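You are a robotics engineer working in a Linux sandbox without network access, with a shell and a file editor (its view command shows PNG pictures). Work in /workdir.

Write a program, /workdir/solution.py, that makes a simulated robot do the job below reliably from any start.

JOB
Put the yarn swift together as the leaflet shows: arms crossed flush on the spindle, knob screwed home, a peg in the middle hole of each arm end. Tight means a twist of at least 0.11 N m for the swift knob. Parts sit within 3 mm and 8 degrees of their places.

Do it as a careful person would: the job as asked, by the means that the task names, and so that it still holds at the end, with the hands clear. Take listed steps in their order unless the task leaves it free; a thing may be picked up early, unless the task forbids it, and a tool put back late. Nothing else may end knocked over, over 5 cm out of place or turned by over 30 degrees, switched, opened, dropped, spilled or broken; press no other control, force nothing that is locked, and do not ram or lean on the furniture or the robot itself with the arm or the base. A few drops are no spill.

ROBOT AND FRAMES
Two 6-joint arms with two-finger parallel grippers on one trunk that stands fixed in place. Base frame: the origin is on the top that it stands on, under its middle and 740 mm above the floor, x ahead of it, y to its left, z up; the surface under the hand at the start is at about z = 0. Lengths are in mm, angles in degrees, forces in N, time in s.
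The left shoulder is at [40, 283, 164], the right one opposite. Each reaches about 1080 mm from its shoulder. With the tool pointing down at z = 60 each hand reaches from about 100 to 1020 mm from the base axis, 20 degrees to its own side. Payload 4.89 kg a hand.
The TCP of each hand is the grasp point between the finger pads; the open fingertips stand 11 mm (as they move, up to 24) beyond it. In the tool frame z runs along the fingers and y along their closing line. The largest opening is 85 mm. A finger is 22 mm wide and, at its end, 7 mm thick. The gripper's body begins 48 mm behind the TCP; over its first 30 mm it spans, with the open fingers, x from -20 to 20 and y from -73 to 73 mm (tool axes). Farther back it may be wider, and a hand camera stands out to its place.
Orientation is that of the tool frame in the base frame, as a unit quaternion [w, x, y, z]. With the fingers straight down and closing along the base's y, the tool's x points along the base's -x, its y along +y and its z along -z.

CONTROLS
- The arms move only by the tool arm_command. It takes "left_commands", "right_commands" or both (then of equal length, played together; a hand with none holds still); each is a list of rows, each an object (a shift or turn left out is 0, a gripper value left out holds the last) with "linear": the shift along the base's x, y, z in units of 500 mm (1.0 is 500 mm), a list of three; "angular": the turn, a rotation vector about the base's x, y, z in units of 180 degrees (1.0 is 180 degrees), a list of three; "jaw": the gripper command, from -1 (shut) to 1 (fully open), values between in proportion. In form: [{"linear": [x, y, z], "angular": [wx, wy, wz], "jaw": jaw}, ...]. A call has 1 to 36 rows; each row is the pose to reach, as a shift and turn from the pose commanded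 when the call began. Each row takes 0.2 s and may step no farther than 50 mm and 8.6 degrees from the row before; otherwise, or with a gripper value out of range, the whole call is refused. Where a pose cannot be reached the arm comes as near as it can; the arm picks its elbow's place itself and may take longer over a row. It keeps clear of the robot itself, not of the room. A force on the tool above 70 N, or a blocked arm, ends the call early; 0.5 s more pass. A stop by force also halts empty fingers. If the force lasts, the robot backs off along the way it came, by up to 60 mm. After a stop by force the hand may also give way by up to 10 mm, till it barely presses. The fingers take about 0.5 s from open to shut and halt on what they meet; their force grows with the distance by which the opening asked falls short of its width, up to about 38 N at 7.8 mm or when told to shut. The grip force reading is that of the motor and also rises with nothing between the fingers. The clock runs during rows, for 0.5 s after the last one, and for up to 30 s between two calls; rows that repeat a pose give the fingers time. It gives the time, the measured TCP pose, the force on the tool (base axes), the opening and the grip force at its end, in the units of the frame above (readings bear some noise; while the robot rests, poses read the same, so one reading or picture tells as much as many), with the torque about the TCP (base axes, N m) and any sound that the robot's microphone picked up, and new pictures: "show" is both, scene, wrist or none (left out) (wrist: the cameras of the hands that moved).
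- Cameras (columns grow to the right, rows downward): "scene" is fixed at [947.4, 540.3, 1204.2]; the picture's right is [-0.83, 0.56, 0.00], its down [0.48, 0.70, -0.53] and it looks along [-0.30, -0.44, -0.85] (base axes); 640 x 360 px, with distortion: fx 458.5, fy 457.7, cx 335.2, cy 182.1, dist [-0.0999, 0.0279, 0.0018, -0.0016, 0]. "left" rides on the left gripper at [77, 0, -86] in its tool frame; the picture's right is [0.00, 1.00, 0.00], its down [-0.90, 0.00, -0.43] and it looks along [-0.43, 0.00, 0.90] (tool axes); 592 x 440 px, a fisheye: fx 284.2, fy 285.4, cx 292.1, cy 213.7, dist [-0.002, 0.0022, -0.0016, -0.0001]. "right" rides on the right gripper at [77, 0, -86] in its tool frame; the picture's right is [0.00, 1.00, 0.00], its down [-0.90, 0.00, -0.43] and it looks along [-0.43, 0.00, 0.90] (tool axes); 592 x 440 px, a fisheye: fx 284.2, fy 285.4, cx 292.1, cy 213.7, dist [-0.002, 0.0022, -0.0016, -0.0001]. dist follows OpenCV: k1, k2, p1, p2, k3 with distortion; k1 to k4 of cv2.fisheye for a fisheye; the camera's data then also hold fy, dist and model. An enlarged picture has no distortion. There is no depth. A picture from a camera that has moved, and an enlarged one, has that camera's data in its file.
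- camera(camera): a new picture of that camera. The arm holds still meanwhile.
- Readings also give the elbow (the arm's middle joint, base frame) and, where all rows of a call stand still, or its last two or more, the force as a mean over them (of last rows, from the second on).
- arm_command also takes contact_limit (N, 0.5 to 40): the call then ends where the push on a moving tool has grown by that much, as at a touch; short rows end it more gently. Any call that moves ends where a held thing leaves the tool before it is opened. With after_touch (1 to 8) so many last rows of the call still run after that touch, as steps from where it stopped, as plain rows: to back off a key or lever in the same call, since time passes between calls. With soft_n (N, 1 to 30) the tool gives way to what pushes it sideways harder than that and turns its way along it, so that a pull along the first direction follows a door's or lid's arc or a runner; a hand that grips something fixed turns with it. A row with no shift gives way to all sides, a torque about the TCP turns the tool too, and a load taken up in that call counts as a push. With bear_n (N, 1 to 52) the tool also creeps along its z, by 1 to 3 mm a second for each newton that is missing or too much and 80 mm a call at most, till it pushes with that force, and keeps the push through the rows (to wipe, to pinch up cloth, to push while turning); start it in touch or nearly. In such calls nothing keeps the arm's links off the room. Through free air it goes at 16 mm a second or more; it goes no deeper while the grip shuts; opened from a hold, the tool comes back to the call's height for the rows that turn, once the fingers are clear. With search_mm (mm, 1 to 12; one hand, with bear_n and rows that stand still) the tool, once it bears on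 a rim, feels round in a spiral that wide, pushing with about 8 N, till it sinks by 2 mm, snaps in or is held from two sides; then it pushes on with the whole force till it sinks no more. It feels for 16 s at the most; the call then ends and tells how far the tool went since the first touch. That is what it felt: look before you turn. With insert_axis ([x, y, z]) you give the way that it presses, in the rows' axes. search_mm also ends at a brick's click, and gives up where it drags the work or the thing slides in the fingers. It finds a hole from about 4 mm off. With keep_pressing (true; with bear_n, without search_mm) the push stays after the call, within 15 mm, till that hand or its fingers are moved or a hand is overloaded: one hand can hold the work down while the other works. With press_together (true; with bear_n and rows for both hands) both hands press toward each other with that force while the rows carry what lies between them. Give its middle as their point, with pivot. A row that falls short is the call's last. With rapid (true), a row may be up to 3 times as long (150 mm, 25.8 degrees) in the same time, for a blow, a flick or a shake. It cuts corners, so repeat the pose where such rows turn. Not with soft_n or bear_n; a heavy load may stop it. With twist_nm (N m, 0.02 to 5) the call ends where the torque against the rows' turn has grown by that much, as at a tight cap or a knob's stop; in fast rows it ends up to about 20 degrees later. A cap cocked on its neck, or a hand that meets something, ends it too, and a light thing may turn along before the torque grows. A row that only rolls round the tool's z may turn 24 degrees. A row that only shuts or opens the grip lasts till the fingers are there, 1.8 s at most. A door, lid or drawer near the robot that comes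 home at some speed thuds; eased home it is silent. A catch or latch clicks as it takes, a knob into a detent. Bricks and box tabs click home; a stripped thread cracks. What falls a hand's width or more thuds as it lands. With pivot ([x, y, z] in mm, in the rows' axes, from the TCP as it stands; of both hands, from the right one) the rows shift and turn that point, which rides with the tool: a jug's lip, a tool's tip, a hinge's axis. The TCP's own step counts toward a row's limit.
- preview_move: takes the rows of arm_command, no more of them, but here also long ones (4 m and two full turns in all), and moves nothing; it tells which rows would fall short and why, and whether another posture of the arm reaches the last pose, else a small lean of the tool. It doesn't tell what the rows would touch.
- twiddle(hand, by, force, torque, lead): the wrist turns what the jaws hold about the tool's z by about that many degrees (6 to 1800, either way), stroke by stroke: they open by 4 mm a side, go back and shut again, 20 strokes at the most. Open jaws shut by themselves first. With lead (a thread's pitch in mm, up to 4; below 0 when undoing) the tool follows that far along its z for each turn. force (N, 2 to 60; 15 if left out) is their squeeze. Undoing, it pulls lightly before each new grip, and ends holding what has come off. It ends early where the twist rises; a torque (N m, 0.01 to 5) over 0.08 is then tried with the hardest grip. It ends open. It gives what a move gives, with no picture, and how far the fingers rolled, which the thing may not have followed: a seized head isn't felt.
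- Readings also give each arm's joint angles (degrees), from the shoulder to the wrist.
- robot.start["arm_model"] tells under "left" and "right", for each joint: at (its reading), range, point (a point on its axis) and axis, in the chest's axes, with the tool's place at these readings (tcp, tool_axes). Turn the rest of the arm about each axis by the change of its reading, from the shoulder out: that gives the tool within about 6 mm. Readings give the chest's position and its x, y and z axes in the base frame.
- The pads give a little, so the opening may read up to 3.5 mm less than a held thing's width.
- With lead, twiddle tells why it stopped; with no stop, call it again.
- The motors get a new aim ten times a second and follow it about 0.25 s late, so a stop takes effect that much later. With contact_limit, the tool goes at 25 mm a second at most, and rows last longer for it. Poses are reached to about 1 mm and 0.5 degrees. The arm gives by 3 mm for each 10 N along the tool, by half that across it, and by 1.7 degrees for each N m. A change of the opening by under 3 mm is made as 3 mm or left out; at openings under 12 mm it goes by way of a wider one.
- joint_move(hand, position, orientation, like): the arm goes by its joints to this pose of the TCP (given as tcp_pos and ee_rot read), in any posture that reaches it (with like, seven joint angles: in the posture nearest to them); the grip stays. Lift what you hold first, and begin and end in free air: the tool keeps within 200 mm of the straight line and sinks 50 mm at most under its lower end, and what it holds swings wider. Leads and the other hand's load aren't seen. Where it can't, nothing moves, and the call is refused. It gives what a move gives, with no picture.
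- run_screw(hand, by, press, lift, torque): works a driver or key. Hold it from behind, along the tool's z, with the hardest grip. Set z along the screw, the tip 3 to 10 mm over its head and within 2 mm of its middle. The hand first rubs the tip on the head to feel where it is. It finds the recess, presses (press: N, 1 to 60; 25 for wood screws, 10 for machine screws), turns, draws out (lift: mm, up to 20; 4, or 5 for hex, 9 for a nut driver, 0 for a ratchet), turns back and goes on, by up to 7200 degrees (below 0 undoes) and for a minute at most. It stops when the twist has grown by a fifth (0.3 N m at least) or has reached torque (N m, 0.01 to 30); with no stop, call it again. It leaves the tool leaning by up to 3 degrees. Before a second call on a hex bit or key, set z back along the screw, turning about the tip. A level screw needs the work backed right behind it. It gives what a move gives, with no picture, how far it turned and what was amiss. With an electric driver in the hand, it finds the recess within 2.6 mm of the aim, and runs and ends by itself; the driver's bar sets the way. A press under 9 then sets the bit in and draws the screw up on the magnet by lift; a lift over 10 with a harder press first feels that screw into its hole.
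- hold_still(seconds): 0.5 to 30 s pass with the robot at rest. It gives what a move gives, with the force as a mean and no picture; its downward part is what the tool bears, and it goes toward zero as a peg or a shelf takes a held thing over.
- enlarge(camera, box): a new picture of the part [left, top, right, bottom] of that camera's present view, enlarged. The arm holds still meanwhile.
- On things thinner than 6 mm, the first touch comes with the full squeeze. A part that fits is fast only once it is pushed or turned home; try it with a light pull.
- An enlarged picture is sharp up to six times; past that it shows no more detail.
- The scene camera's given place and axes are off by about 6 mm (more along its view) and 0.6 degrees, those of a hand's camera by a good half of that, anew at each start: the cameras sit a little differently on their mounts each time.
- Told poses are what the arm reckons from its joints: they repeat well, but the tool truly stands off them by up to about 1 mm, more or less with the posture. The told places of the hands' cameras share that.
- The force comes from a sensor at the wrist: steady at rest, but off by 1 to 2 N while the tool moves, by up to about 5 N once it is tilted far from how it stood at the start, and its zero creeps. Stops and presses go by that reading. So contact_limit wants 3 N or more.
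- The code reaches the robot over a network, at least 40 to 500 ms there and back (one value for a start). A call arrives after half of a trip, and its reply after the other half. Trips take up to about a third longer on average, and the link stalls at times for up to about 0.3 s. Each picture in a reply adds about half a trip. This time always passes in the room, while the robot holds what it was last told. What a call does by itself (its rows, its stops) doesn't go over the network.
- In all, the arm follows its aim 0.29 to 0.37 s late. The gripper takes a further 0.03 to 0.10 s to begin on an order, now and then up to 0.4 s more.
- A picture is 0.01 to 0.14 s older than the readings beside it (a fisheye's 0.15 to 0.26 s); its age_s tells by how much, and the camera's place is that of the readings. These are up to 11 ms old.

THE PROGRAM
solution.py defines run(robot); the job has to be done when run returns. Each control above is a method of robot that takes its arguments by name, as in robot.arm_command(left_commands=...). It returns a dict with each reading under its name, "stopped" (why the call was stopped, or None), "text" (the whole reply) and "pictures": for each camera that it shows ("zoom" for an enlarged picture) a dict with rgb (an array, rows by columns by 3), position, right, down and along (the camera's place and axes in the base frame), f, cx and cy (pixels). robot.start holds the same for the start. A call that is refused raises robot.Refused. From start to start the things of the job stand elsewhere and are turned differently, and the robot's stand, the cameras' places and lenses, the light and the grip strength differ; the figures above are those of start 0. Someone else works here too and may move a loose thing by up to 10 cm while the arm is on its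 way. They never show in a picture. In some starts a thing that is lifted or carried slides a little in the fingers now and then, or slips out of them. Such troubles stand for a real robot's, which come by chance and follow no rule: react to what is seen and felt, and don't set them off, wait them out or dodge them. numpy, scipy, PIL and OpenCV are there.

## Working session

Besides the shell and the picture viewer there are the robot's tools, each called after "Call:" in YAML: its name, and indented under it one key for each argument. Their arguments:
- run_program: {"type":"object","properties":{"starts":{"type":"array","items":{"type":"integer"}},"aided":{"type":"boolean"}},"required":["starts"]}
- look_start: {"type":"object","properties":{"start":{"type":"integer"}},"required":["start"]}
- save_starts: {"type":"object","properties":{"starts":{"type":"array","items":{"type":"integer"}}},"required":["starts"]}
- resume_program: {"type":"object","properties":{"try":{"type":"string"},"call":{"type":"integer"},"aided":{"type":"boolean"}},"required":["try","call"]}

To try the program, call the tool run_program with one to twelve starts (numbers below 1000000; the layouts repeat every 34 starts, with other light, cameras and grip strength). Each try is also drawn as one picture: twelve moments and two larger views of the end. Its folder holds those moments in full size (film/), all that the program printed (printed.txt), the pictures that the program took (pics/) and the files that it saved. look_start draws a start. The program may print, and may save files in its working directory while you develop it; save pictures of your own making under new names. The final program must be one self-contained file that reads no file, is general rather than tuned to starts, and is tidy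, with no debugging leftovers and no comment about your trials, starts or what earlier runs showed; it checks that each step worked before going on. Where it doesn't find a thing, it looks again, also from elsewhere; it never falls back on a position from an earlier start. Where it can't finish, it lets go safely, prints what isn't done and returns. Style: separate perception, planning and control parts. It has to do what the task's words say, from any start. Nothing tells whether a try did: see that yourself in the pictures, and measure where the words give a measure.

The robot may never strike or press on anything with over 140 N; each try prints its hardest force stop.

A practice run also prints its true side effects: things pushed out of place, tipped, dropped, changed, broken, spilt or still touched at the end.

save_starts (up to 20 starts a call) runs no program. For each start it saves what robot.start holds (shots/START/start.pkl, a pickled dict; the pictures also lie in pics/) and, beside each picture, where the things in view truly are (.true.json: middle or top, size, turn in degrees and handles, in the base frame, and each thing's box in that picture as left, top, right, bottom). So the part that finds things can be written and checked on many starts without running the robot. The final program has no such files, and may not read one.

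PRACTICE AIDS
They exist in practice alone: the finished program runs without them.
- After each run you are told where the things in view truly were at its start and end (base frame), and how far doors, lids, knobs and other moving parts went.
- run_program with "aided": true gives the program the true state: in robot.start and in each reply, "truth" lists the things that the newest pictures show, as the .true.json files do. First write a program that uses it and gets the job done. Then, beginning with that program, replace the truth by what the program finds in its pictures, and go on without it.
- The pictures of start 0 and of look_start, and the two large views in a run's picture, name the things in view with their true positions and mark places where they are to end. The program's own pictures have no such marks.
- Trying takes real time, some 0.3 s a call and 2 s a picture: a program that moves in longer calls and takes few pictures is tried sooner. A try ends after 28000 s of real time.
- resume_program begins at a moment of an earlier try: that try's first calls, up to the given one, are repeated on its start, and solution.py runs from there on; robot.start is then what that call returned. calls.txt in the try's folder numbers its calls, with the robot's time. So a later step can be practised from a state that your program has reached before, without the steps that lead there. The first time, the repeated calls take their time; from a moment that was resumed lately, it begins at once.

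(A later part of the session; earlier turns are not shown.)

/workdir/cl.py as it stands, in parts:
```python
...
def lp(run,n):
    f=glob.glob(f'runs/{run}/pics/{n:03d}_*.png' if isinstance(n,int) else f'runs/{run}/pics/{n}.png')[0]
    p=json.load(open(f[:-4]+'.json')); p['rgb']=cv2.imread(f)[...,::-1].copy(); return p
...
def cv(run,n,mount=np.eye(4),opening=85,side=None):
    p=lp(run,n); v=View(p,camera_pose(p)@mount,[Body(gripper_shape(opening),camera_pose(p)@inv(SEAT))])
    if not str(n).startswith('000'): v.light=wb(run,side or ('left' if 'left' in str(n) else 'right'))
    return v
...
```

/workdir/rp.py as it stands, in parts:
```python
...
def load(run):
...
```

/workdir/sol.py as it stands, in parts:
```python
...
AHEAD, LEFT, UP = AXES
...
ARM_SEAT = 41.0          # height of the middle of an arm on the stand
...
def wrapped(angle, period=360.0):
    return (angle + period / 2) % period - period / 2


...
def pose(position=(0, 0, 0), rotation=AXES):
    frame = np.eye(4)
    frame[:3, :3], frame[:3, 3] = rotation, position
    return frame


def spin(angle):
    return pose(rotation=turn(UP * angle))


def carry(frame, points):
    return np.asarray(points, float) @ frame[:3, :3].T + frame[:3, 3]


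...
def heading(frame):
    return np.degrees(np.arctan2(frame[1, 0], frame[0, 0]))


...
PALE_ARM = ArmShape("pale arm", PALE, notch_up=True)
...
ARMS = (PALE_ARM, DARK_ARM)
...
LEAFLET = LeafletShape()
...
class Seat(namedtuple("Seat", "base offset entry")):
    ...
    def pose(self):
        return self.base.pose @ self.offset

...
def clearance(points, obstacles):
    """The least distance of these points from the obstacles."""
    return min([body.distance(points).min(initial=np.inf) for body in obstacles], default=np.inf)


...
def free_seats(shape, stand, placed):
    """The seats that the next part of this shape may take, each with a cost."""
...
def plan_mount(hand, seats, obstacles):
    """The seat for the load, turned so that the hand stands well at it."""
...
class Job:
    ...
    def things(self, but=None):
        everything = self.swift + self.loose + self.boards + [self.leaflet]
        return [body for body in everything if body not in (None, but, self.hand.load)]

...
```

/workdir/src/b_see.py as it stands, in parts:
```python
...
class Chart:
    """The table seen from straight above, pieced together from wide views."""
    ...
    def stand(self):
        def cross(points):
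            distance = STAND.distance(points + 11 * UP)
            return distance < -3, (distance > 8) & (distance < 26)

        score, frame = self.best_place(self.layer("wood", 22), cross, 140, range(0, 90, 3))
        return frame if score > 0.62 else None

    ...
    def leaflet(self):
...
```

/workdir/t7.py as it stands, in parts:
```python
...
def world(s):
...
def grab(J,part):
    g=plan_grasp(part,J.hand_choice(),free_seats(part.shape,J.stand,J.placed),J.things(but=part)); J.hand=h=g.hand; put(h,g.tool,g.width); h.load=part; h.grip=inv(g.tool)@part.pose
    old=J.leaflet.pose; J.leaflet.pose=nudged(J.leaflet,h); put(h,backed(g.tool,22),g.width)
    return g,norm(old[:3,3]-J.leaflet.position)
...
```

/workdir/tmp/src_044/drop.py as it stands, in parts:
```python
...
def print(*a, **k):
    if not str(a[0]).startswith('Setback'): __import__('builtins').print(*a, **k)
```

View /workdir/runs/044_start3017/film.png

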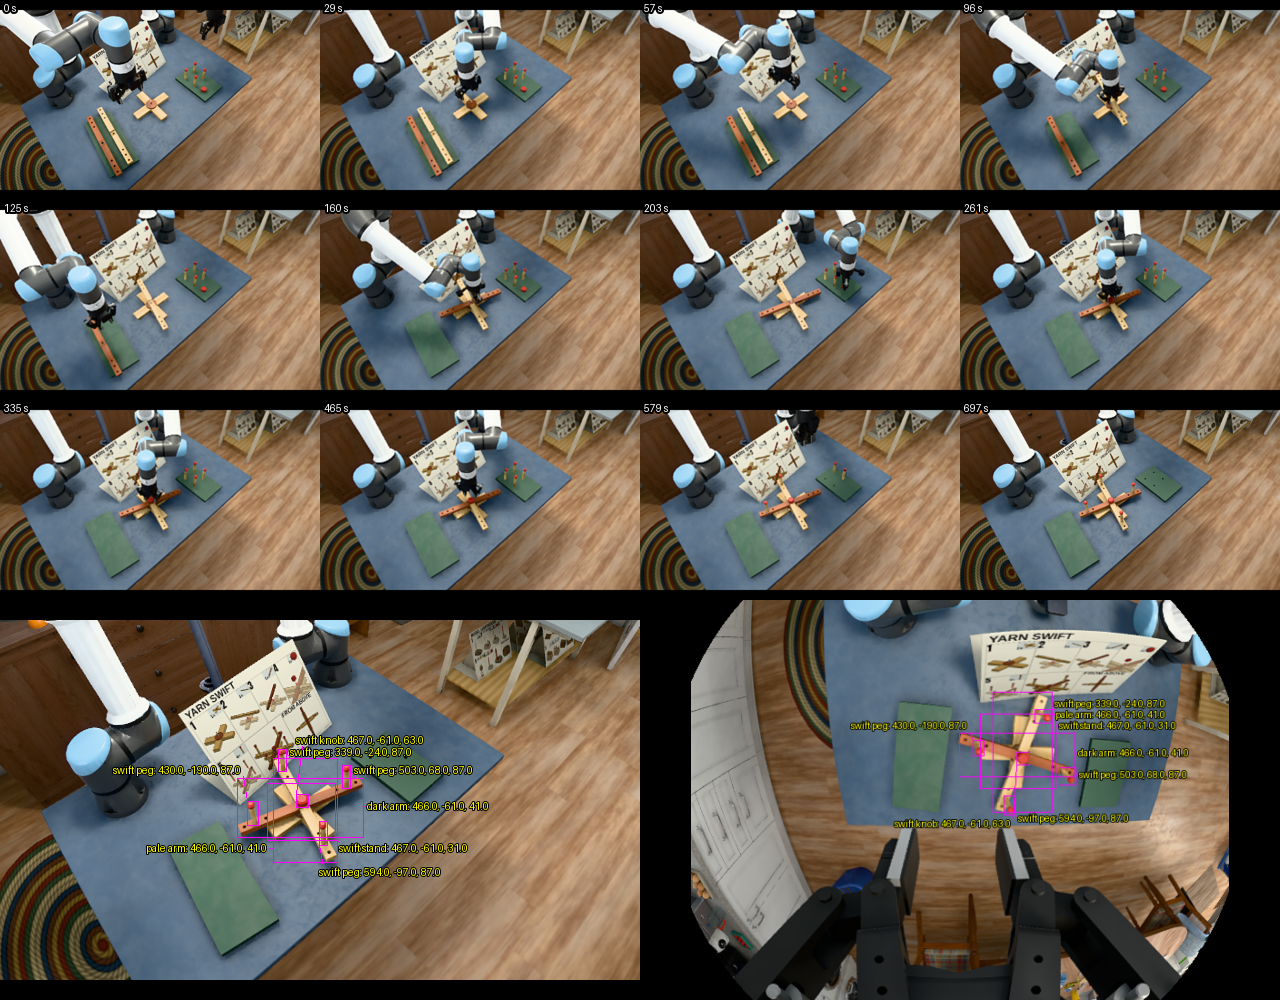

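```bash
cd /workdir && sed -n 1,200p src/a_model.py | grep -n -i -E "leaflet" ; grep -n -i -A14 "^LEAFLET" src/a_model.py; cat tab.py | head -30; cat cs.py | head -50
```

```text
320:LEAFLET = LeafletShape()
321-
322-
323-class Body:
324-    """A shape at a pose."""
325-
326-    def __init__(self, shape, frame):
327-        self.shape, self.pose = shape, frame
328-
329-    @property
330-    def position(self):
331-        return self.pose[:3, 3]
332-
333-    @property
334-    def axis(self):
import json,pickle
for s in range(34):
    T={}
    for c in ['scene','left','right']:
        for t in json.load(open(f'shots/{s}/pics/000_{c}.true.json'))['things']:
            T[(t['name'],tuple(t['centre']))]=t
    d=pickle.load(open(f'shots/{s}/start.pkl','rb'))
    print('==',s,d['left_tcp_pos'],d['right_tcp_pos'],d['pictures']['scene']['position'],d['pictures']['scene']['f'],d['pictures']['left']['f'],d['pictures']['left']['rgb'].shape,d['pictures']['left']['model'])
    for k,t in T.items():
        if t['name']=='swift peg' and t['tilt']==0:
            continue
        print('  ',t['name'].replace('swift ',''),[int(x) for x in t['centre']],[int(x) for x in t['size']],int(t['yaw']),t['tilt'],end=';')
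    print('\n   pegs',[[int(x) for x in t['centre']]+[int(t['size'][0]),int(t['size'][2])] for k,t in T.items() if t['name']=='swift peg'])
"""loader for runs/*/cases.pkl"""
from t7 import *
SH={s.name:s for s in (STAND,PALE_ARM,DARK_ARM,KNOB,PEG,LEAFLET)}
def ub(b):
    n,T,bl=b
    return Body(SH[n] if bl is None else Shape(n,[Block(c,h) for c,h in bl]),T.copy())
def uv(v):
    p,T,r=v
    return View(dict(p,rgb=cv2.imread(p['file'])[...,::-1].copy()),T,[ub(b) for b in r])
def cases(pat='020',kind='identify'):
    import glob
    for f in sorted(glob.glob(f'runs/{pat}*/cases.pkl')):
        run=f.split('/')[1]
        for c in pickle.load(open(f,'rb')):
            if c['kind']==kind: c['run']=run; c['start']=int(run.split('start')[1]); yield c
def cworld(c,chart=True):
    J=job(c['start']%34); J.chart=Chart([uv(v) for v in c['chart']]) if chart else FC()
    A=[ub(b) for b in c['around']]
    J.stand=A[0]; J.placed=A[1:1+c['placed']]; rest=A[1+c['placed']:]
    J.boards=[b for b in rest if b.shape.name=='board']; J.leaflet=next((b for b in rest if b.shape is LEAFLET),None)
    J.loose=[b for b in rest if b not in J.boards and b is not J.leaflet]
    part=Body(SH[c['part'][0]],c['result'].copy()); J.loose.append(part)
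    return J,part
def draw(J,extra=(),tools=(),fn='tmp/a.png',k=0.9,save=True):
    im=np.full((int(760*k),int(1400*k),3),255,'u1')
    def px(p): p=np.atleast_2d(p); return np.c_[(700-p[:,1])*k,(860-p[:,0])*k].astype(int)
    g=Chart.GRID[::2,::2].reshape(-1,2)@AXES[:2]
    for u in px(g[J.chart.edge_distance(g)>0]): cv2.circle(im,tuple(map(int,u)),1,(230,210,200),-1)
    for b in J.things()+list(extra):
        col={'board':(80,160,80),'stand':(90,90,90),'pale arm':(60,190,220),'dark arm':(30,60,120),'knob':(0,0,255),'peg':(0,120,255),'leaflet':(160,160,160)}[b.shape.name]
        if b.shape is LEAFLET: cv2.polylines(im,[px(carry(b.pose,[(0,-210,0),(0,210,0),(-193,210,0),(-193,-210,0)]))],True,col,2); continue
        for bl in b.shape.blocks:
            pts=carry(b.pose,bl.centre+bl.half*np.array(list(product((-1,1),repeat=3))))
            cv2.polylines(im,[cv2.convexHull(px(pts))],True,col,1)
        if b.shape is PEG: cv2.circle(im,tuple(map(int,px(b.middle)[0])),6,(0,0,255),-1)
    for t in tools:
        for u in px(carry(t,gripper_cloud(30))): cv2.circle(im,tuple(map(int,u)),1,(200,0,200),-1)
    if save: cv2.imwrite(fn,im)
    return im
```

View /workdir/runs/044_start3020/film.png

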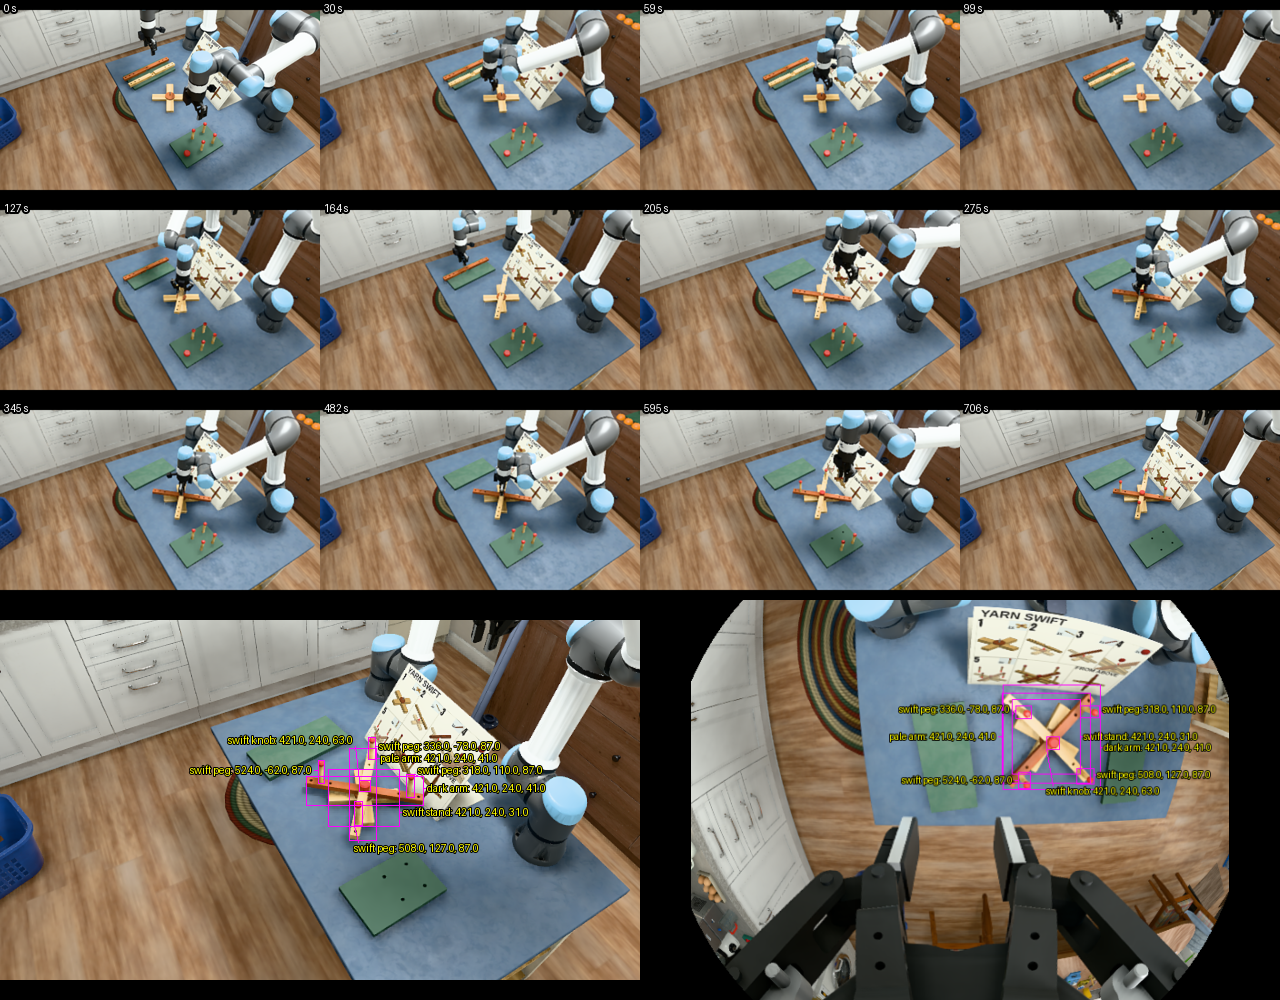

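```bash
cd /workdir && grep -n -A28 "^class LeafletShape" src/a_model.py; cat t7.py | head -50
```

```text
292:class LeafletShape(Shape):
293-    """The leaflet leans back like a tent; the origin is the middle of its front foot."""
294-    middle = -96 * AHEAD
295-    gyration = 200.0     # a push this far off its middle turns it by a radian for as long a way
296-    berth = 32.0
297-
298-    def __init__(self):
299-        super().__init__("leaflet", [])
300-
301-    def distance(self, points):
302-        x, y, z = np.moveaxis(points, -1, 0)
303-        section = np.maximum(np.maximum(0.859 * x + 0.512 * z, -0.991 * (x + 193) + 0.131 * z), z - 265)
304-        beside = np.abs(y) - 210
305-        return np.hypot(np.maximum(section, 0), np.maximum(beside, 0)) + np.minimum(np.maximum(section, beside), 0)
306-
307-
308-STAND = StandShape()
309-PALE_ARM = ArmShape("pale arm", PALE, notch_up=True)
310-DARK_ARM = ArmShape("dark arm", BROWN, notch_up=False)
311-ARMS = (PALE_ARM, DARK_ARM)
312-KNOB = TurnedShape(
313-    "knob", [(4.3, 3), (4.3, 0.7), (5, 0), (9, 0), (9, 4.5), (16.5, 7), (16.5, 19), (12, 23), (0, 23)], [RED] * 8,
314-    [Block((0, 0, 2.5), (9, 9, 2.5), True), Block((0, 0, 14), (16.5, 16.5, 9), True)], 13, 33.0)
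315-PEG = TurnedShape(
316-    "peg", [(0, 0), (2.8, 0), (3.6, 1), (3.6, 11.99), (8, 12), (8, 16), (7, 20), (7, 82), (9.5, 87), (9.5, 93),
317-            (5, 98), (0, 98)], [PALE] * 7 + [RED] * 4,
318-    [Block((0, 0, 6), (3.6, 3.6, 6), True), Block((0, 0, 48), (7.8, 7.8, 36), True),
319-     Block((0, 0, 90), (9.5, 9.5, 8), True)], 90, 19.0)
320-LEAFLET = LeafletShape()
from t6 import *
import time
class FC:
    GRID=Chart.GRID
    def edge_distance(s,p): return np.maximum(0,np.minimum(np.minimum(720-p[...,0],p[...,0]-160),np.minimum(p[...,1]+635,558-p[...,1])))
def world(s):
    J=job(s); T=[t for k in range(s,140,34) if os.path.exists(f'shots/{k}') for t in truth(k)]
    seen=set(); J.chart=FC(); LF=pickle.load(open('leaflets.pkl','rb')); T+=[LF[s]] if s in LF else []
    for t in T:
        n,c,y=t['name'],np.array(t['centre'],float),t['yaw']; key=(n,tuple((c//15).tolist()) if n=='swift peg' else 0)
        if key in seen: continue
        seen.add(key)
        if 'leaflet' in n: J.leaflet=Body(LEAFLET,pose((*c[:2],0))@spin(y-90)@pose((96,0,0)))
        elif 'board' in n: J.boards.append(Body(Shape('board',[Block(UP*9,np.array(t['size'])/2)]),pose((*c[:2],0))@spin(y)))
        elif 'stand' in n: J.stand=Body(STAND,pose((*c[:2],0))@spin(y))
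        elif n=='pale arm': J.loose.append(Body(PALE_ARM,pose(c)@spin(y)))
        elif n=='dark arm': J.loose.append(Body(DARK_ARM,pose(c)@spin(y)))
        elif n=='swift knob': J.loose.append(Body(KNOB,pose(c-[0,0,11.5])))
        elif n=='swift peg': J.loose.append(Body(PEG,pose(c-[0,0,49])))
    J.leaflet=J.leaflet or Body(LEAFLET,pose((256,0,0)))
    return J
def put(h,tool,w):
    j=h.linkage.solve(tool,1.0); full=np.array(h.readings[h.side+'_joint angles']); full[h.linkage.used]=j
    h.readings.update({h.side+'_tcp_pos':tool[:3,3],h.side+'_ee_rot':np.roll(Rotation.from_matrix(tool[:3,:3]).as_quat(),1),h.side+'_joint angles':full,h.side+'_width':w})
    if h.load: h.load.pose=tool@h.grip
def grab(J,part):
    g=plan_grasp(part,J.hand_choice(),free_seats(part.shape,J.stand,J.placed),J.things(but=part)); J.hand=h=g.hand; put(h,g.tool,g.width); h.load=part; h.grip=inv(g.tool)@part.pose
    old=J.leaflet.pose; J.leaflet.pose=nudged(J.leaflet,h); put(h,backed(g.tool,22),g.width)
    return g,norm(old[:3,3]-J.leaflet.position)
if __name__=='__main__':
  for s in range(34):
    J=world(s); out=[]
    for shape in ARMS:
        part=[b for b in J.loose if b.shape is shape][0]
        g,push=grab(J,part); h=J.hand
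        seat=plan_mount(h,free_seats(shape,J.stand,J.placed),J.things())
        r=route(h,shifted(seat.pose,UP*(seat.entry+(28 if shape is DARK_ARM else 18)))@inv(h.grip),J.things(),25)
        out.append(f'{shape.name[:4]} {h.side[0]} push{push:.0f} z{max(p[2,3] for p in r):.0f} a{wrapped(heading(seat.pose)-heading(J.stand.pose),90):.0f}')
        part.pose=seat.pose; h.load=None; J.placed.append(part); J.loose.remove(part)
    print(s,*out,sep=' | ')
```

```bash
cd /workdir && cat > t20.py <<'E'
from t7 import *
for s in range(34):
    J=world(s)
    def room():
        cross=np.vstack([carry(J.stand.pose@pose(UP*ARM_SEAT)@spin(a),PALE_ARM.cloud) for a in (0,90)])
        return clearance(cross,[J.leaflet]), clearance(cross,[b for b in J.loose if b.shape not in ARMS])
    r0=room()
    part=[b for b in J.loose if b.shape is PALE_ARM][0]
    g,push=grab(J,part); h=J.hand
    seat=plan_mount(h,free_seats(PALE_ARM,J.stand,J.placed),J.things())
    print(s,'room leaflet %.0f, pegs %.0f'%r0,'after push %.0f: %.0f'%(push,room()[0]),'angle %.0f'%wrapped(heading(seat.pose)-heading(J.stand.pose),90))
E
python3 t20.py
```

```text
0 room leaflet 22, pegs 88 after push 0: 22 angle -0
1 room leaflet 54, pegs 49 after push 0: 54 angle -0
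2 room leaflet 20, pegs 47 after push 17: 15 angle 0
3 room leaflet 115, pegs 143 after push 0: 115 angle 0
4 room leaflet 70, pegs 95 after push 0: 70 angle 0
5 room leaflet 51, pegs 75 after push 0: 51 angle 0
6 room leaflet 19, pegs 40 after push 0: 19 angle 0
7 room leaflet 73, pegs 66 after push 0: 73 angle -0
8 room leaflet 55, pegs 107 after push 0: 55 angle 0
9 room leaflet 78, pegs 40 after push 35: 52 angle 0
10 room leaflet 35, pegs 51 after push 0: 35 angle 0
11 room leaflet 77, pegs 113 after push 10: 71 angle 0
12 room leaflet 28, pegs 41 after push 0: 28 angle 0
13 room leaflet 61, pegs 162 after push 0: 61 angle 0
14 room leaflet 94, pegs 132 after push 0: 94 angle 0
15 room leaflet 77, pegs 119 after push 0: 77 angle 0
16 room leaflet 48, pegs 82 after push 0: 48 angle 0
17 room leaflet 63, pegs 94 after push 0: 63 angle 0
18 room leaflet 90, pegs 151 after push 0: 90 angle 0
19 room leaflet 44, pegs 114 after push 0: 44 angle -0
20 room leaflet 47, pegs 113 after push 0: 47 angle 0
21 room leaflet 101, pegs 47 after push 0: 101 angle -0
22 room leaflet 17, pegs 69 after push 0: 17 angle -0
23 room leaflet 45, pegs 56 after push 0: 45 angle 0
24 room leaflet 99, pegs 88 after push 0: 99 angle 0
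25 room leaflet 42, pegs 91 after push 0: 42 angle 0
26 room leaflet 15, pegs 91 after push 0: 15 angle 0
27 room leaflet 21, pegs 32 after push 20: 4 angle 0
28 room leaflet 54, pegs 147 after push 0: 54 angle 0
29 room leaflet 89, pegs 72 after push 13: 83 angle 0
30 room leaflet 10, pegs 60 after push 0: 10 angle 0
31 room leaflet 56, pegs 73 after push 0: 56 angle 0
32 room leaflet 47, pegs 95 after push 0: 47 angle 0
33 room leaflet 24, pegs 62 after push 0: 24 angle 0
```

```bash
cd /workdir && python3 -c "
import pickle
LF=pickle.load(open('leaflets.pkl','rb'))
print(sorted(LF)); print(LF.get(25))
"; cat cl.py; ls runs/044_start3017/pics | head -30; ls runs/044_start3017/pics | tail -12; sed -n 1,30p src/d_ctl.py; sed -n 195,330p src/d_ctl.py
```

```text
[0, 1, 2, 3, 5, 6, 7, 8, 9, 10, 11, 12, 13, 14, 15, 16, 17, 18, 19, 20, 21, 22, 23, 24, 26, 27, 28, 29, 30, 32, 33]
None
"""offline views from a clean run's pics"""
from dv import *
import glob
def lp(run,n):
    f=glob.glob(f'runs/{run}/pics/{n:03d}_*.png' if isinstance(n,int) else f'runs/{run}/pics/{n}.png')[0]
    p=json.load(open(f[:-4]+'.json')); p['rgb']=cv2.imread(f)[...,::-1].copy(); return p
SEAT=pose((77,0,-86),Rotation.from_matrix(np.column_stack([[0,1,0],[-.903,0,-.43],[-.43,0,.903]])).as_matrix())
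def cv(run,n,mount=np.eye(4),opening=85,side=None):
    p=lp(run,n); v=View(p,camera_pose(p)@mount,[Body(gripper_shape(opening),camera_pose(p)@inv(SEAT))])
    if not str(n).startswith('000'): v.light=wb(run,side or ('left' if 'left' in str(n) else 'right'))
    return v
@lru_cache(None)
def wb(run,side): return measure_light(cv(run,'000_'+side))
def calib(run,wide,zooms):
    ch=Chart([cv(run,n) for n in wide]); st=Body(STAND,ch.stand()); fit([st],ch.views,(),(12,12,.5,.15,.15,5),12)
    m,s=mount_correction([cv(run,n) for n in zooms],st); print('mount',difference(m,np.eye(4)),s); return m
000_left.json
000_left.png
000_right.json
000_right.png
000_scene.json
000_scene.png
004_left.json
004_left.png
006_left.json
006_left.png
009_zoom.json
009_zoom.png
011_zoom.json
011_zoom.png
015_zoom.json
015_zoom.png
018_zoom.json
018_zoom.png
022_right.json
022_right.png
025_right.json
025_right.png
028_zoom.json
028_zoom.png
030_zoom.json
030_zoom.png
034_zoom.json
034_zoom.png
037_zoom.json
037_zoom.png
390_zoom.json
390_zoom.png
392_zoom.json
392_zoom.png
394_zoom.json
394_zoom.png
402_zoom.json
402_zoom.png
404_left.json
404_left.png
406_left.json
406_left.png

# ======================================================================================
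# Control: the hands, the skills and the job
# ======================================================================================

GIVE = 0.3               # mm that the arm yields for each N
PARK = (330, 245, 650)   # places of the left hand; those of the right hand mirror them
LOOKOUTS = [[(465, 235, 400), (465, 50, 400)], [(580, 260, 370), (510, 60, 370)]]
RUN_DOWN_TORQUE = 0.07   # N m at which the knob counts as run down
TIGHT_TORQUE = 0.2       # steady twist that is aimed at
LEAST_TORQUE = 0.135     # steady twist that will do where the fingers slip first
STOP_TORQUE = 0.24       # a single reading this high means that the knob has met its stop
LEAFLET_PLAY = 28.0      # a leaflet that the arms have nudged farther than this is pushed back
ORDER = [PALE_ARM, DARK_ARM, KNOB, PEG, PEG, PEG, PEG]
CROSS_PLAY = 6.0         # arms that stand farther than this from over the feet are turned back
TRIES = 16               # at each part
SEARCHES = 4             # of the whole table, before a part counts as lost


class Hand:
    """One arm with its gripper and camera. All moves are reckoned from the pose that it reads."""

    def __init__(self, robot, side, readings):
        self.robot, self.side, self.readings = robot, side, readings
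        chest = pose(readings["chest position"], np.transpose(readings["chest axes"]))
        self.linkage = Linkage(robot.start["arm_model"][side], chest)
        self.lens = robot.start["pictures"][side]
        self.camera_seat = inv(self.pose) @ camera_pose(self.lens)
        self.mount = np.eye(4)
        self.mirror = np.array([1, 1 if side == "left" else -1, 1])
            for hand in self.hands:
                places = [carry(seat.pose, shape.middle + 15 * UP) for _, seat in seats]
                costs[hand] += min([reach_cost(hand, place, self.things()) for place in places] + [OUT_OF_REACH])
        return costs

    def level_swift(self):
        level = pose(self.stand.position * [1, 1, 0]) @ spin(heading(self.stand.pose))
        move_all(self.swift, level @ inv(self.stand.pose))

    def fit_swift(self, bodies, views, window):
        """Fit the swift or a part of it. The arms spin freely, so that their cross may have turned."""
        slack = (12, 12, 0.5, 0.15, 0.15, 5)
        match = fit(bodies, views, self.things(), slack, window)
        if len(bodies) > 1 and match.outline < 0.85:
            for group in (self.placed, [self.stand]):
                fit(group, views, self.things(), (0.01, 0.01, 0.01, 0.01, 0.01, 8), 2 * window)
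            match = fit(bodies, views, self.things(), slack, 3)
        return match

    def refit_swift(self, views, bodies=None, window=6):
        """Fit the swift, or some bodies of it, anew; the rest goes along. True if it is there."""
        self.level_swift()
        bodies = bodies or self.swift
        before = {body: body.pose for body in self.swift}
        there = believable(self.fit_swift(bodies, views, window))
        move_all([body for body in self.swift if body not in bodies], bodies[0].pose @ inv(before[bodies[0]]))
        for body in () if there else self.swift:
            body.pose = before[body]
        return there

    def locate_swift(self):
        frame = self.chart.stand()
        if frame is None:
            raise Setback("the stand is not in sight")
        self.stand = self.stand or Body(STAND, frame)
        frame = frame @ spin(90 * round(wrapped(heading(self.stand.pose) - heading(frame)) / 90))
        move_all(self.swift, frame @ inv(self.stand.pose))
        if self.placed:
            turned = self.chart.cross_heading(self.stand, ARMS[:len(self.placed)]) - heading(self.placed[0].pose)
            move_all(self.placed, frame @ spin(wrapped(turned, 180)) @ inv(frame))
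            fit(self.placed, self.chart.views, [self.stand], (0.01, 0.01, 0.01, 0.01, 0.01, 8), 12)
            fit([self.stand], self.chart.views, self.placed, (0.01, 0.01, 0.01, 0.01, 0.01, 8), 12)
        self.fit_swift(self.swift, self.chart.views, 12)
        self.level_swift()

    def survey(self, hand, lookouts):
        """Look over the table from two places and note where everything is. Small parts that are
        out of sight from there are kept in mind."""
        self.employ(hand)
        views = []
        for tool in sorted(map(hand.post, lookouts), key=lambda tool: norm(tool[:3, 3] - hand.pose[:3, 3])):
            self.travel(tool)
            views.append(hand.look())
        self.chart = Chart(views)
        self.leaflet = self.chart.leaflet() or self.leaflet
        if self.leaflet and self.leaflet_home is None:
            self.leaflet_home = self.leaflet.pose
        unseen = [body for body in self.loose if body.shape not in ARMS and body is not self.handled
                  and not all(view.commands(body.middle + 12 * circle(6)) for view in views)]
        self.boards, self.loose = self.chart.boards(), []
        self.locate_swift()
        settled = [body.shape for body in self.placed + [hand.load] if body]
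        arms = [arm for arm in (self.chart.arm(shape) for shape in ARMS if shape not in settled) if arm]
        arms = [arm for arm in arms
                if fit([arm], views, self.swift, (15, 15, 12, 0.1, 4, 5), 14, arm.pose[:3, :3]).outline > 0.3]
        pegs = [Body(PEG, seat.pose) for _, seat in free_seats(PEG, self.stand, self.placed)]
        pegs = [peg for peg in pegs if min(self.chart.head_sightings(peg), default=False)]
        self.loose = arms + pegs + self.chart.red_parts(self.swift + pegs + [self.leaflet] * bool(self.leaflet))
        self.loose += [body for body in unseen if all(norm(body.middle - other.middle) > 25 for other in self.loose)]
        self.last_seen.update({body.shape: body.position for body in self.loose})

    def calibrate(self, hand):
        """Find how this hand's camera sits, by looking at the stand from several sides."""
        for attempt in range(4):
            hand.mount = np.eye(4)
            try:
                self.survey(hand, LOOKOUTS[attempt % 2])
            except Setback as trouble:
                print(trouble)
                continue
            views = []
            for angle, back, height in ((0, 45, 215), (80, 30, 215), (-80, 30, 215), (0, 0, 125)):
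                self.travel(pose(self.stand.position) @ spin(angle + 9 * attempt) @ pose((back, 0, height), TOOL_DOWN))
                views.append(hand.look(self.stand.position + 22 * UP, 125))
            mount, spread = mount_correction(views, self.stand)
            if spread < 1.5:
                hand.mount = mount
                return True
        raise Setback(f"the {hand.side} camera could not be set by the stand")

    def inspect(self, part):
        """Look at a part closely from two sides; gives the views if they show how it lies."""
        hand, tools = plan_views(part.middle, self.hand_choice(), self.things())
        self.employ(hand)
        views = []
        for tool in sorted(tools, key=lambda tool: norm(tool[:3, 3] - hand.pose[:3, 3])):
            self.travel(tool)
            views.append(hand.look(part.cloud.mean(axis=0), {KNOB: 36, PEG: 65}.get(part.shape, 135)))
        return views if identify(part, views, self.chart.views, self.things(but=part)) else None

    def find(self, shape, attempt):
        """The next part of this shape and the close views that show how it lies, or None twice."""
        side = self.last_seen.get(shape, 0 * UP)[1]
        hands = sorted(self.hands, key=lambda hand: -hand.mirror[1] * side - 120 * (hand is self.hand))
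        for hand, lookouts in product(hands, LOOKOUTS[::-1] if attempt % 2 else LOOKOUTS):
            self.survey(hand, lookouts)
            parts = sorted((body for body in self.loose if body.shape is shape),
                           key=lambda body: norm(body.position - self.stand.position))
            for part in np.roll(parts, -(attempt // 5)):
                views = self.inspect(part)
                if views:
                    return part, views
        return None, None

    # ---- moving about --------------------------------------------------------------

    def travel(self, tool, opening=None):
        hand = self.hand
        hand.follow(route(hand, tool, self.things(), 25.0 if hand.load else 40.0), opening)

    def employ(self, hand):
        """Make this the working hand; the other waits high up at its own side."""
        if hand is not self.hand:
            self.travel(self.hand.post(PARK))
            self.hand = hand

    # ---- skills --------------------------------------------------------------------

    def track(self, part, window):
        """Look at a part that lies before the hand and note where it is now."""
        view = self.hand.look(sight_point(part, self.hand.pose, 65), 32 if part.shape is KNOB else 58)
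        if not (self.refit_swift([view], window=window) if part in self.placed
                else believable_in([view], part, self.things(but=part), (10, 10, 0.8, 1.5, 1.5, 4), window)):
            raise Setback(f"the {part.shape.name} is no longer where it was")

    def pick(self, part, grasp):
```

```bash
cd /workdir && cat > t21.py <<'E'
from cl import *
import sys
for run,(sx,sy,sh) in {'044_start3017':(467,-61,-1),'044_start3019':(471,-64,21),'044_start3020':(421,24,-116)}.items():
    names=sorted(os.path.basename(f)[:-4] for f in glob.glob(f'runs/{run}/pics/*.png') if 'zoom' not in f and '000_' not in f)
    high=[n for n in names if lp(run,n)['position'][2]>430]
    for a,b in zip(high[::2],high[1::2]):
        ch=Chart([cv(run,a),cv(run,b)]); L=ch.leaflet()
        if L is None: print(run,a,b,None); continue
        rooms=[]
        for d in (-10,-5,0,5,10):
            cross=np.vstack([carry(pose((sx,sy,ARM_SEAT))@spin(sh+x+d),PALE_ARM.cloud) for x in (0,90)])
            rooms.append(round(clearance(cross,[L]),1))
        print(run,a,b,carry(L.pose,LEAFLET.middle).round(0),round(heading(L.pose),1),rooms)
E
python3 t21.py
```

```text
044_start3017 004_left 006_left [193.   7.   0.] 8.0 [np.float64(8.9), np.float64(6.0), np.float64(4.4), np.float64(3.9), np.float64(4.2)]
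044_start3017 022_right 025_right [189.  31.   0.] 10.0 [np.float64(6.3), np.float64(3.0), np.float64(0.9), np.float64(-0.1), np.float64(0.1)]
044_start3017 039_right 042_right [193.  19.   0.] 8.0 [np.float64(7.4), np.float64(4.6), np.float64(2.9), np.float64(2.4), np.float64(2.7)]
044_start3017 079_right 081_right [189.  31.   0.] 10.0 [np.float64(6.3), np.float64(3.0), np.float64(0.9), np.float64(-0.1), np.float64(0.1)]
044_start3017 117_left 119_left [193.   7.   0.] 8.0 [np.float64(8.9), np.float64(6.0), np.float64(4.4), np.float64(3.9), np.float64(4.2)]
044_start3017 265_left 267_left [193.   7.   0.] 8.0 [np.float64(8.9), np.float64(6.0), np.float64(4.4), np.float64(3.9), np.float64(4.2)]
044_start3017 269_left 271_left [193.   7.   0.] 8.0 [np.float64(8.9), np.float64(6.0), np.float64(4.4), np.float64(3.9), np.float64(4.2)]
044_start3017 304_left 306_left [193.   7.   0.] 8.0 [np.float64(8.9), np.float64(6.0), np.float64(4.4), np.float64(3.9), np.float64(4.2)]
044_start3017 336_left 338_left [193.   7.   0.] 8.0 [np.float64(8.9), np.float64(6.0), np.float64(4.4), np.float64(3.9), np.float64(4.2)]
044_start3017 368_left 370_left [193.   7.   0.] 8.0 [np.float64(8.9), np.float64(6.0), np.float64(4.4), np.float64(3.9), np.float64(4.2)]
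044_start3017 404_left 406_left [193.   7.   0.] 8.0 [np.float64(8.9), np.float64(6.0), np.float64(4.4), np.float64(3.9), np.float64(4.2)]
044_start3019 004_left 006_left [ 196. -105.    0.] -2.0 [np.float64(15.4), np.float64(18.0), np.float64(21.7), np.float64(26.6), np.float64(32.5)]
044_start3019 022_right 025_right [196. -97.   0.] -2.0 [np.float64(15.6), np.float64(18.2), np.float64(21.9), np.float64(26.8), np.float64(32.7)]
044_start3019 039_right 042_right [196. -97.   0.] -2.0 [np.float64(15.6), np.float64(18.2), np.float64(21.9), np.float64(26.8), np.float64(32.7)]
044_start3019 078_right 081_right [ 204. -100.    0.] 0.0 [np.float64(9.2), np.float64(11.3), np.float64(14.6), np.float64(19.0), np.float64(24.5)]
044_start3019 121_left 123_left [ 216. -107.    0.] 2.0 [np.float64(-0.5), np.float64(1.1), np.float64(4.0), np.float64(7.9), np.float64(13.0)]
044_start3019 264_left 266_left [ 216. -107.    0.] 2.0 [np.float64(-0.5), np.float64(1.1), np.float64(4.0), np.float64(7.9), np.float64(13.0)]
044_start3019 268_left 270_left [ 216. -107.    0.] 2.0 [np.float64(-0.5), np.float64(1.1), np.float64(4.0), np.float64(7.9), np.float64(13.0)]
044_start3019 299_left 301_left [ 216. -107.    0.] 2.0 [np.float64(-0.5), np.float64(1.1), np.float64(4.0), np.float64(7.9), np.float64(13.0)]
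044_start3019 329_left 332_left [ 216. -107.    0.] 2.0 [np.float64(-0.5), np.float64(1.1), np.float64(4.0), np.float64(7.9), np.float64(13.0)]
044_start3019 360_left 362_left [ 216. -107.    0.] 2.0 [np.float64(-0.5), np.float64(1.1), np.float64(4.0), np.float64(7.9), np.float64(13.0)]
044_start3019 392_left 395_left [ 216. -107.    0.] 2.0 [np.float64(-0.5), np.float64(1.1), np.float64(4.0), np.float64(7.9), np.float64(13.0)]
044_start3020 004_left 006_left [176. -12.   0.] 0.0 [np.float64(12.2), np.float64(5.6), np.float64(0.1), np.float64(-4.3), np.float64(-7.6)]
044_start3020 020_left 023_left None
044_start3020 039_right 042_right [176.   0.   0.] 0.0 [np.float64(12.2), np.float64(5.6), np.float64(0.1), np.float64(-4.3), np.float64(-7.6)]
044_start3020 056_right 059_right [176.   0.   0.] 0.0 [np.float64(12.2), np.float64(5.6), np.float64(0.1), np.float64(-4.3), np.float64(-7.6)]
044_start3020 094_right 097_right [176.   0.   0.] 0.0 [np.float64(12.2), np.float64(5.6), np.float64(0.1), np.float64(-4.3), np.float64(-7.6)]
044_start3020 133_left 135_left [176. -12.   0.] 0.0 [np.float64(12.2), np.float64(5.6), np.float64(0.1), np.float64(-4.3), np.float64(-7.6)]
044_start3020 271_left 273_left [176. -12.   0.] 0.0 [np.float64(12.2), np.float64(5.6), np.float64(0.1), np.float64(-4.3), np.float64(-7.6)]
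044_start3020 275_left 277_left [176. -12.   0.] 0.0 [np.float64(12.2), np.float64(5.6), np.float64(0.1), np.float64(-4.3), np.float64(-7.6)]
044_start3020 306_left 308_left [176. -12.   0.] 0.0 [np.float64(12.2), np.float64(5.6), np.float64(0.1), np.float64(-4.3), np.float64(-7.6)]
044_start3020 336_left 338_left [176. -12.   0.] 0.0 [np.float64(12.2), np.float64(5.6), np.float64(0.1), np.float64(-4.3), np.float64(-7.6)]
044_start3020 374_left 376_left [176. -12.   0.] 0.0 [np.float64(12.2), np.float64(5.6), np.float64(0.1), np.float64(-4.3), np.float64(-7.6)]
044_start3020 407_left 409_left [176. -12.   0.] 0.0 [np.float64(12.2), np.float64(5.6), np.float64(0.1), np.float64(-4.3), np.float64(-7.6)]
```

```bash
cd /workdir && sed -n 30,194p src/d_ctl.py; cat tmp/ed.py; cat src/force.py; grep -n "sweeps_clear" src/*.py *.py | grep -v "^sol"
```

```text
        self.mirror = np.array([1, 1 if side == "left" else -1, 1])
        self.neighbour, self.barred, self.tried, self.put_downs = None, [], [], 0
        self.load = self.grip = None
        self.light = measure_light(View(self.lens, camera_pose(self.lens), self.riders))

    def read(self, name):
        return np.array(self.readings[f"{self.side}_{name}"], float)

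    @property
    def pose(self):
        return pose(self.read("tcp_pos"), Rotation.from_quat(np.roll(self.read("ee_rot"), -1)).as_matrix())

    @property
    def joints(self):
        return self.read("joint angles")[self.linkage.used]

    @property
    def opening(self):
        return float(self.read("width"))

    @property
    def force(self):
        return self.read("mean force" if f"{self.side}_mean force" in self.readings else "contact_force")

    @property
    def twist(self):
        return self.read("ft_torque")[2]

    def post(self, place):
        return pose(np.multiply(place, self.mirror), TOOL_DOWN)

    def send(self, poses, opening=None, **guards):
        """Run one call of poses; true if one of the given guards ended it."""
        steps = [difference(frame, self.pose) for frame in poses]
        rows = [{"linear": list(step[:3] / 500), "angular": list(step[3:] / 180)} for step in steps]
        if opening is not None:
            rows = [dict(row, jaw=float(np.clip(opening / 42.5 - 1, -1, 1))) for row in rows]
        before = self.opening
        reply = self.robot.arm_command(**{f"{self.side}_commands": rows}, **guards)
        self.readings.update(reply)
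        if self.load:
            self.load.pose = self.pose @ self.grip
            if self.opening < min(before, self.load.shape.width) - 6 and self.opening < 10:
                name, self.load = self.load.shape.name, None
                raise Setback(f"the {name} slipped out of the fingers")
        if reply["stopped"] and not guards.keys() & {"contact_limit", "twist_nm", "bear_n"}:
            raise Setback(f"the {self.side} arm was stopped: {reply['stopped']}")
        return bool(reply["stopped"])

    def follow(self, poses, opening=None, **guards):
        """Go through the poses and come to rest at the last; true if a guard stopped the hand."""
        while poses:
            turns = [norm(difference(frame, self.pose)[3:]) for frame in poses[:34]]
            count = next((i for i, angle in enumerate(turns) if angle > 150), len(turns))
            part, poses = poses[:count], poses[count:]
            if self.send(part + part[-1:] * (0 if poses else 2), opening, **guards):
                return True
            gap = difference(part[-1], self.pose)
            if norm(gap[:3]) > 7 or norm(gap[3:]) > 4:
                self.barred.append((part + poses)[-1])
                raise Setback(f"the {self.side} arm fell short of its aim")
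            poses = line(self.pose, poses[0], 45, 8.2) + poses[1:] if poses else []
        return False

    def move(self, tool, stride=20.0, **guards):
        return self.follow(line(self.pose, tool, stride), **guards)

    def set_jaws(self, opening):
        self.send([self.pose] * 3, opening)

    def take(self, part, width, opening=0.0):
        """Shut the jaws on a part of this width."""
        self.set_jaws(opening)
        if not width - 4.5 < self.opening < width + 2.5:
            found = self.opening
            self.set_jaws(max(width, found) + 10)
            raise Setback(f"the jaws shut to {found:.0f} mm on the {part.shape.name}")
        grip = inv(self.pose) @ part.pose
        self.load, self.grip = part, shifted(grip, -LEFT * carry(grip, part.shape.middle)[1] * (part.shape is not PEG))

    def let_go(self):
        self.load = None
        self.set_jaws(self.opening + 11)

    def bear(self, force, travel=0.0, search=None):
        """Creep straight down, about this far, till the hand bears this force; with a search
        width, feel round for a hole as well."""
        options = {"search_mm": search} if search else {}
        for rows in (int(travel / 3) + 9, 9, 9):
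            self.send([self.pose] * min(rows, 36), bear_n=force, insert_axis=list(-UP), **options)
            if search or self.read("contact_force")[2] > 0.8 * force - 0.8:
                return

    def press(self, travel, force, free):
        """Push straight down in small steps till the hand bears this force more than in free air
        or has gone this far."""
        start = self.pose
        for _ in range(int(travel / 2) + 4):
            missing, left = force - (self.force - free)[2], travel - (start[2, 3] - self.pose[2, 3])
            if missing < 0.6 or left < 0.3:
                break
            self.send([shifted(self.pose, -UP * np.clip(min(missing * GIVE * 1.2, left), 0.5, 3.2))] * 3)

    def ease_off(self, free):
        """Lift the hand till it hardly bears on anything."""
        for _ in range(3):
            push = self.force[2] - free[2]
            if push > 1.5:
                self.send([shifted(self.pose, UP * min((push - 0.5) * GIVE, 5))] * 3)

    def turn_about(self, pivot, angle, stride, lead=0.0, **guards):
        """Turn about a vertical line, rising by the lead for each turn; true if a guard stopped it."""
        count = int(abs(angle) / stride) + 1
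        return self.follow([motion(np.r_[0, 0, lead * part / 360, 0, 0, part], pivot) @ self.pose
                            for part in np.linspace(0, angle, count + 1)[1:]], **guards)

    @property
    def riders(self):
        return [Body(gripper_shape(self.opening), self.pose)] + ([self.load] if self.load else [])

    def view(self, picture):
        return View(picture, camera_pose(picture) @ self.mount, self.riders, self.light)

    def look(self, target=None, radius=0.0):
        """A wide view, or an enlarged one of the ball of this radius round the target."""
        if target is None:
            return self.view(self.robot.camera(camera=self.side)["pictures"][self.side])
        wide = View(self.lens, self.pose @ self.camera_seat @ self.mount)
        half = int(np.clip(np.arctan(radius / norm(target - wide.eye)) * wide.focal[0], 40, 190))
        column, row = np.clip(wide.project(target), half, wide.size - half).astype(int).tolist()
        box = [column - half, row - half, column + half, row + half]
        return self.view(self.robot.enlarge(camera=self.side, box=box)["pictures"]["zoom"])


class Job:
    """The assembly: what is known of the table, and the steps that change it."""

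    def __init__(self, robot):
        readings = dict(robot.start)
        self.robot = robot
        self.hands = [Hand(robot, side, readings) for side in ("left", "right")]
        for hand, other in zip(self.hands, self.hands[::-1]):
            hand.neighbour = np.vstack(other.linkage.limbs(other.linkage.solve(other.post(PARK))))
        self.hand = self.hands[1]
        self.chart = self.stand = self.leaflet = self.leaflet_home = None
        self.placed, self.loose, self.boards = [], [], []
        self.last_seen, self.handled, self.vain_searches = {}, None, 0

    # ---- what stands on the table --------------------------------------------------

    @property
    def swift(self):
        return [self.stand] + self.placed if self.stand else []

    def things(self, but=None):
        everything = self.swift + self.loose + self.boards + [self.leaflet]
        return [body for body in everything if body not in (None, but, self.hand.load)]

    def hand_choice(self, shape=None):
        """The cost of working with each hand; with a shape, that of reaching its seat as well. A hand
        that keeps putting the part down gives way to the other."""
        costs = {hand: 8.0 * (hand is not self.hand) + 100.0 * shortfall(2, hand.put_downs) for hand in self.hands}
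        if shape:
            seats = free_seats(shape, self.stand, self.placed)[:4]
import re
def sub(fn, a, b, count=1):
    s=open(fn).read()
    assert s.count(a)>=1, (fn, a[:60])
    assert count!=1 or s.count(a)==1, ('multi', fn, a[:60])
    open(fn,'w').write(s.replace(a,b))
def between(fn, start, end, new):
    s=open(fn).read()
    assert s.count(start)==1, ('start', s.count(start), start)
    i=s.index(start); j=s.index(end, i+len(start)) if end else len(s)
    open(fn,'w').write(s[:i]+new+s[j:])
A,B,C,D,H=['/workdir/src/'+n for n in ('a_model.py','b_see.py','c_plan.py','d_ctl.py','hook.py')]

# ---- development: force the skills that make room ----
_NDROP = 1; _DRAGGED = set()
_plan_grasp = plan_grasp
def plan_grasp(part, hands, seats, obstacles):
    job = _sys._getframe(1).f_locals['self']; n = len(job.placed)
    if seats and _DROPS.get(n) and n not in _DRAGGED and part.cloud[:, 2].max() < 45 and n in (1, 2, 3, 5):
        _DRAGGED.add(n); _TR.append('FORCED'); return None
    return _plan_grasp(part, hands, seats, obstacles)
_mount = Job.mount
def _mounting(self, shape, attempt):
    if len(self.placed) == 6 and 'turn' not in _DRAGGED:
        _DRAGGED.add('turn'); self.survey(self.hand, LOOKOUTS[0]); return self.make_room(None, 0)
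    return _mount(self, shape, attempt)
Job.mount = _mounting
src/c_plan.py:392:def sweeps_clear(stand, arms, angle, obstacles):
src/d_ctl.py:365:        angles = [angle for angle in angles if arms and sweeps_clear(self.stand, arms, angle, around)]
```

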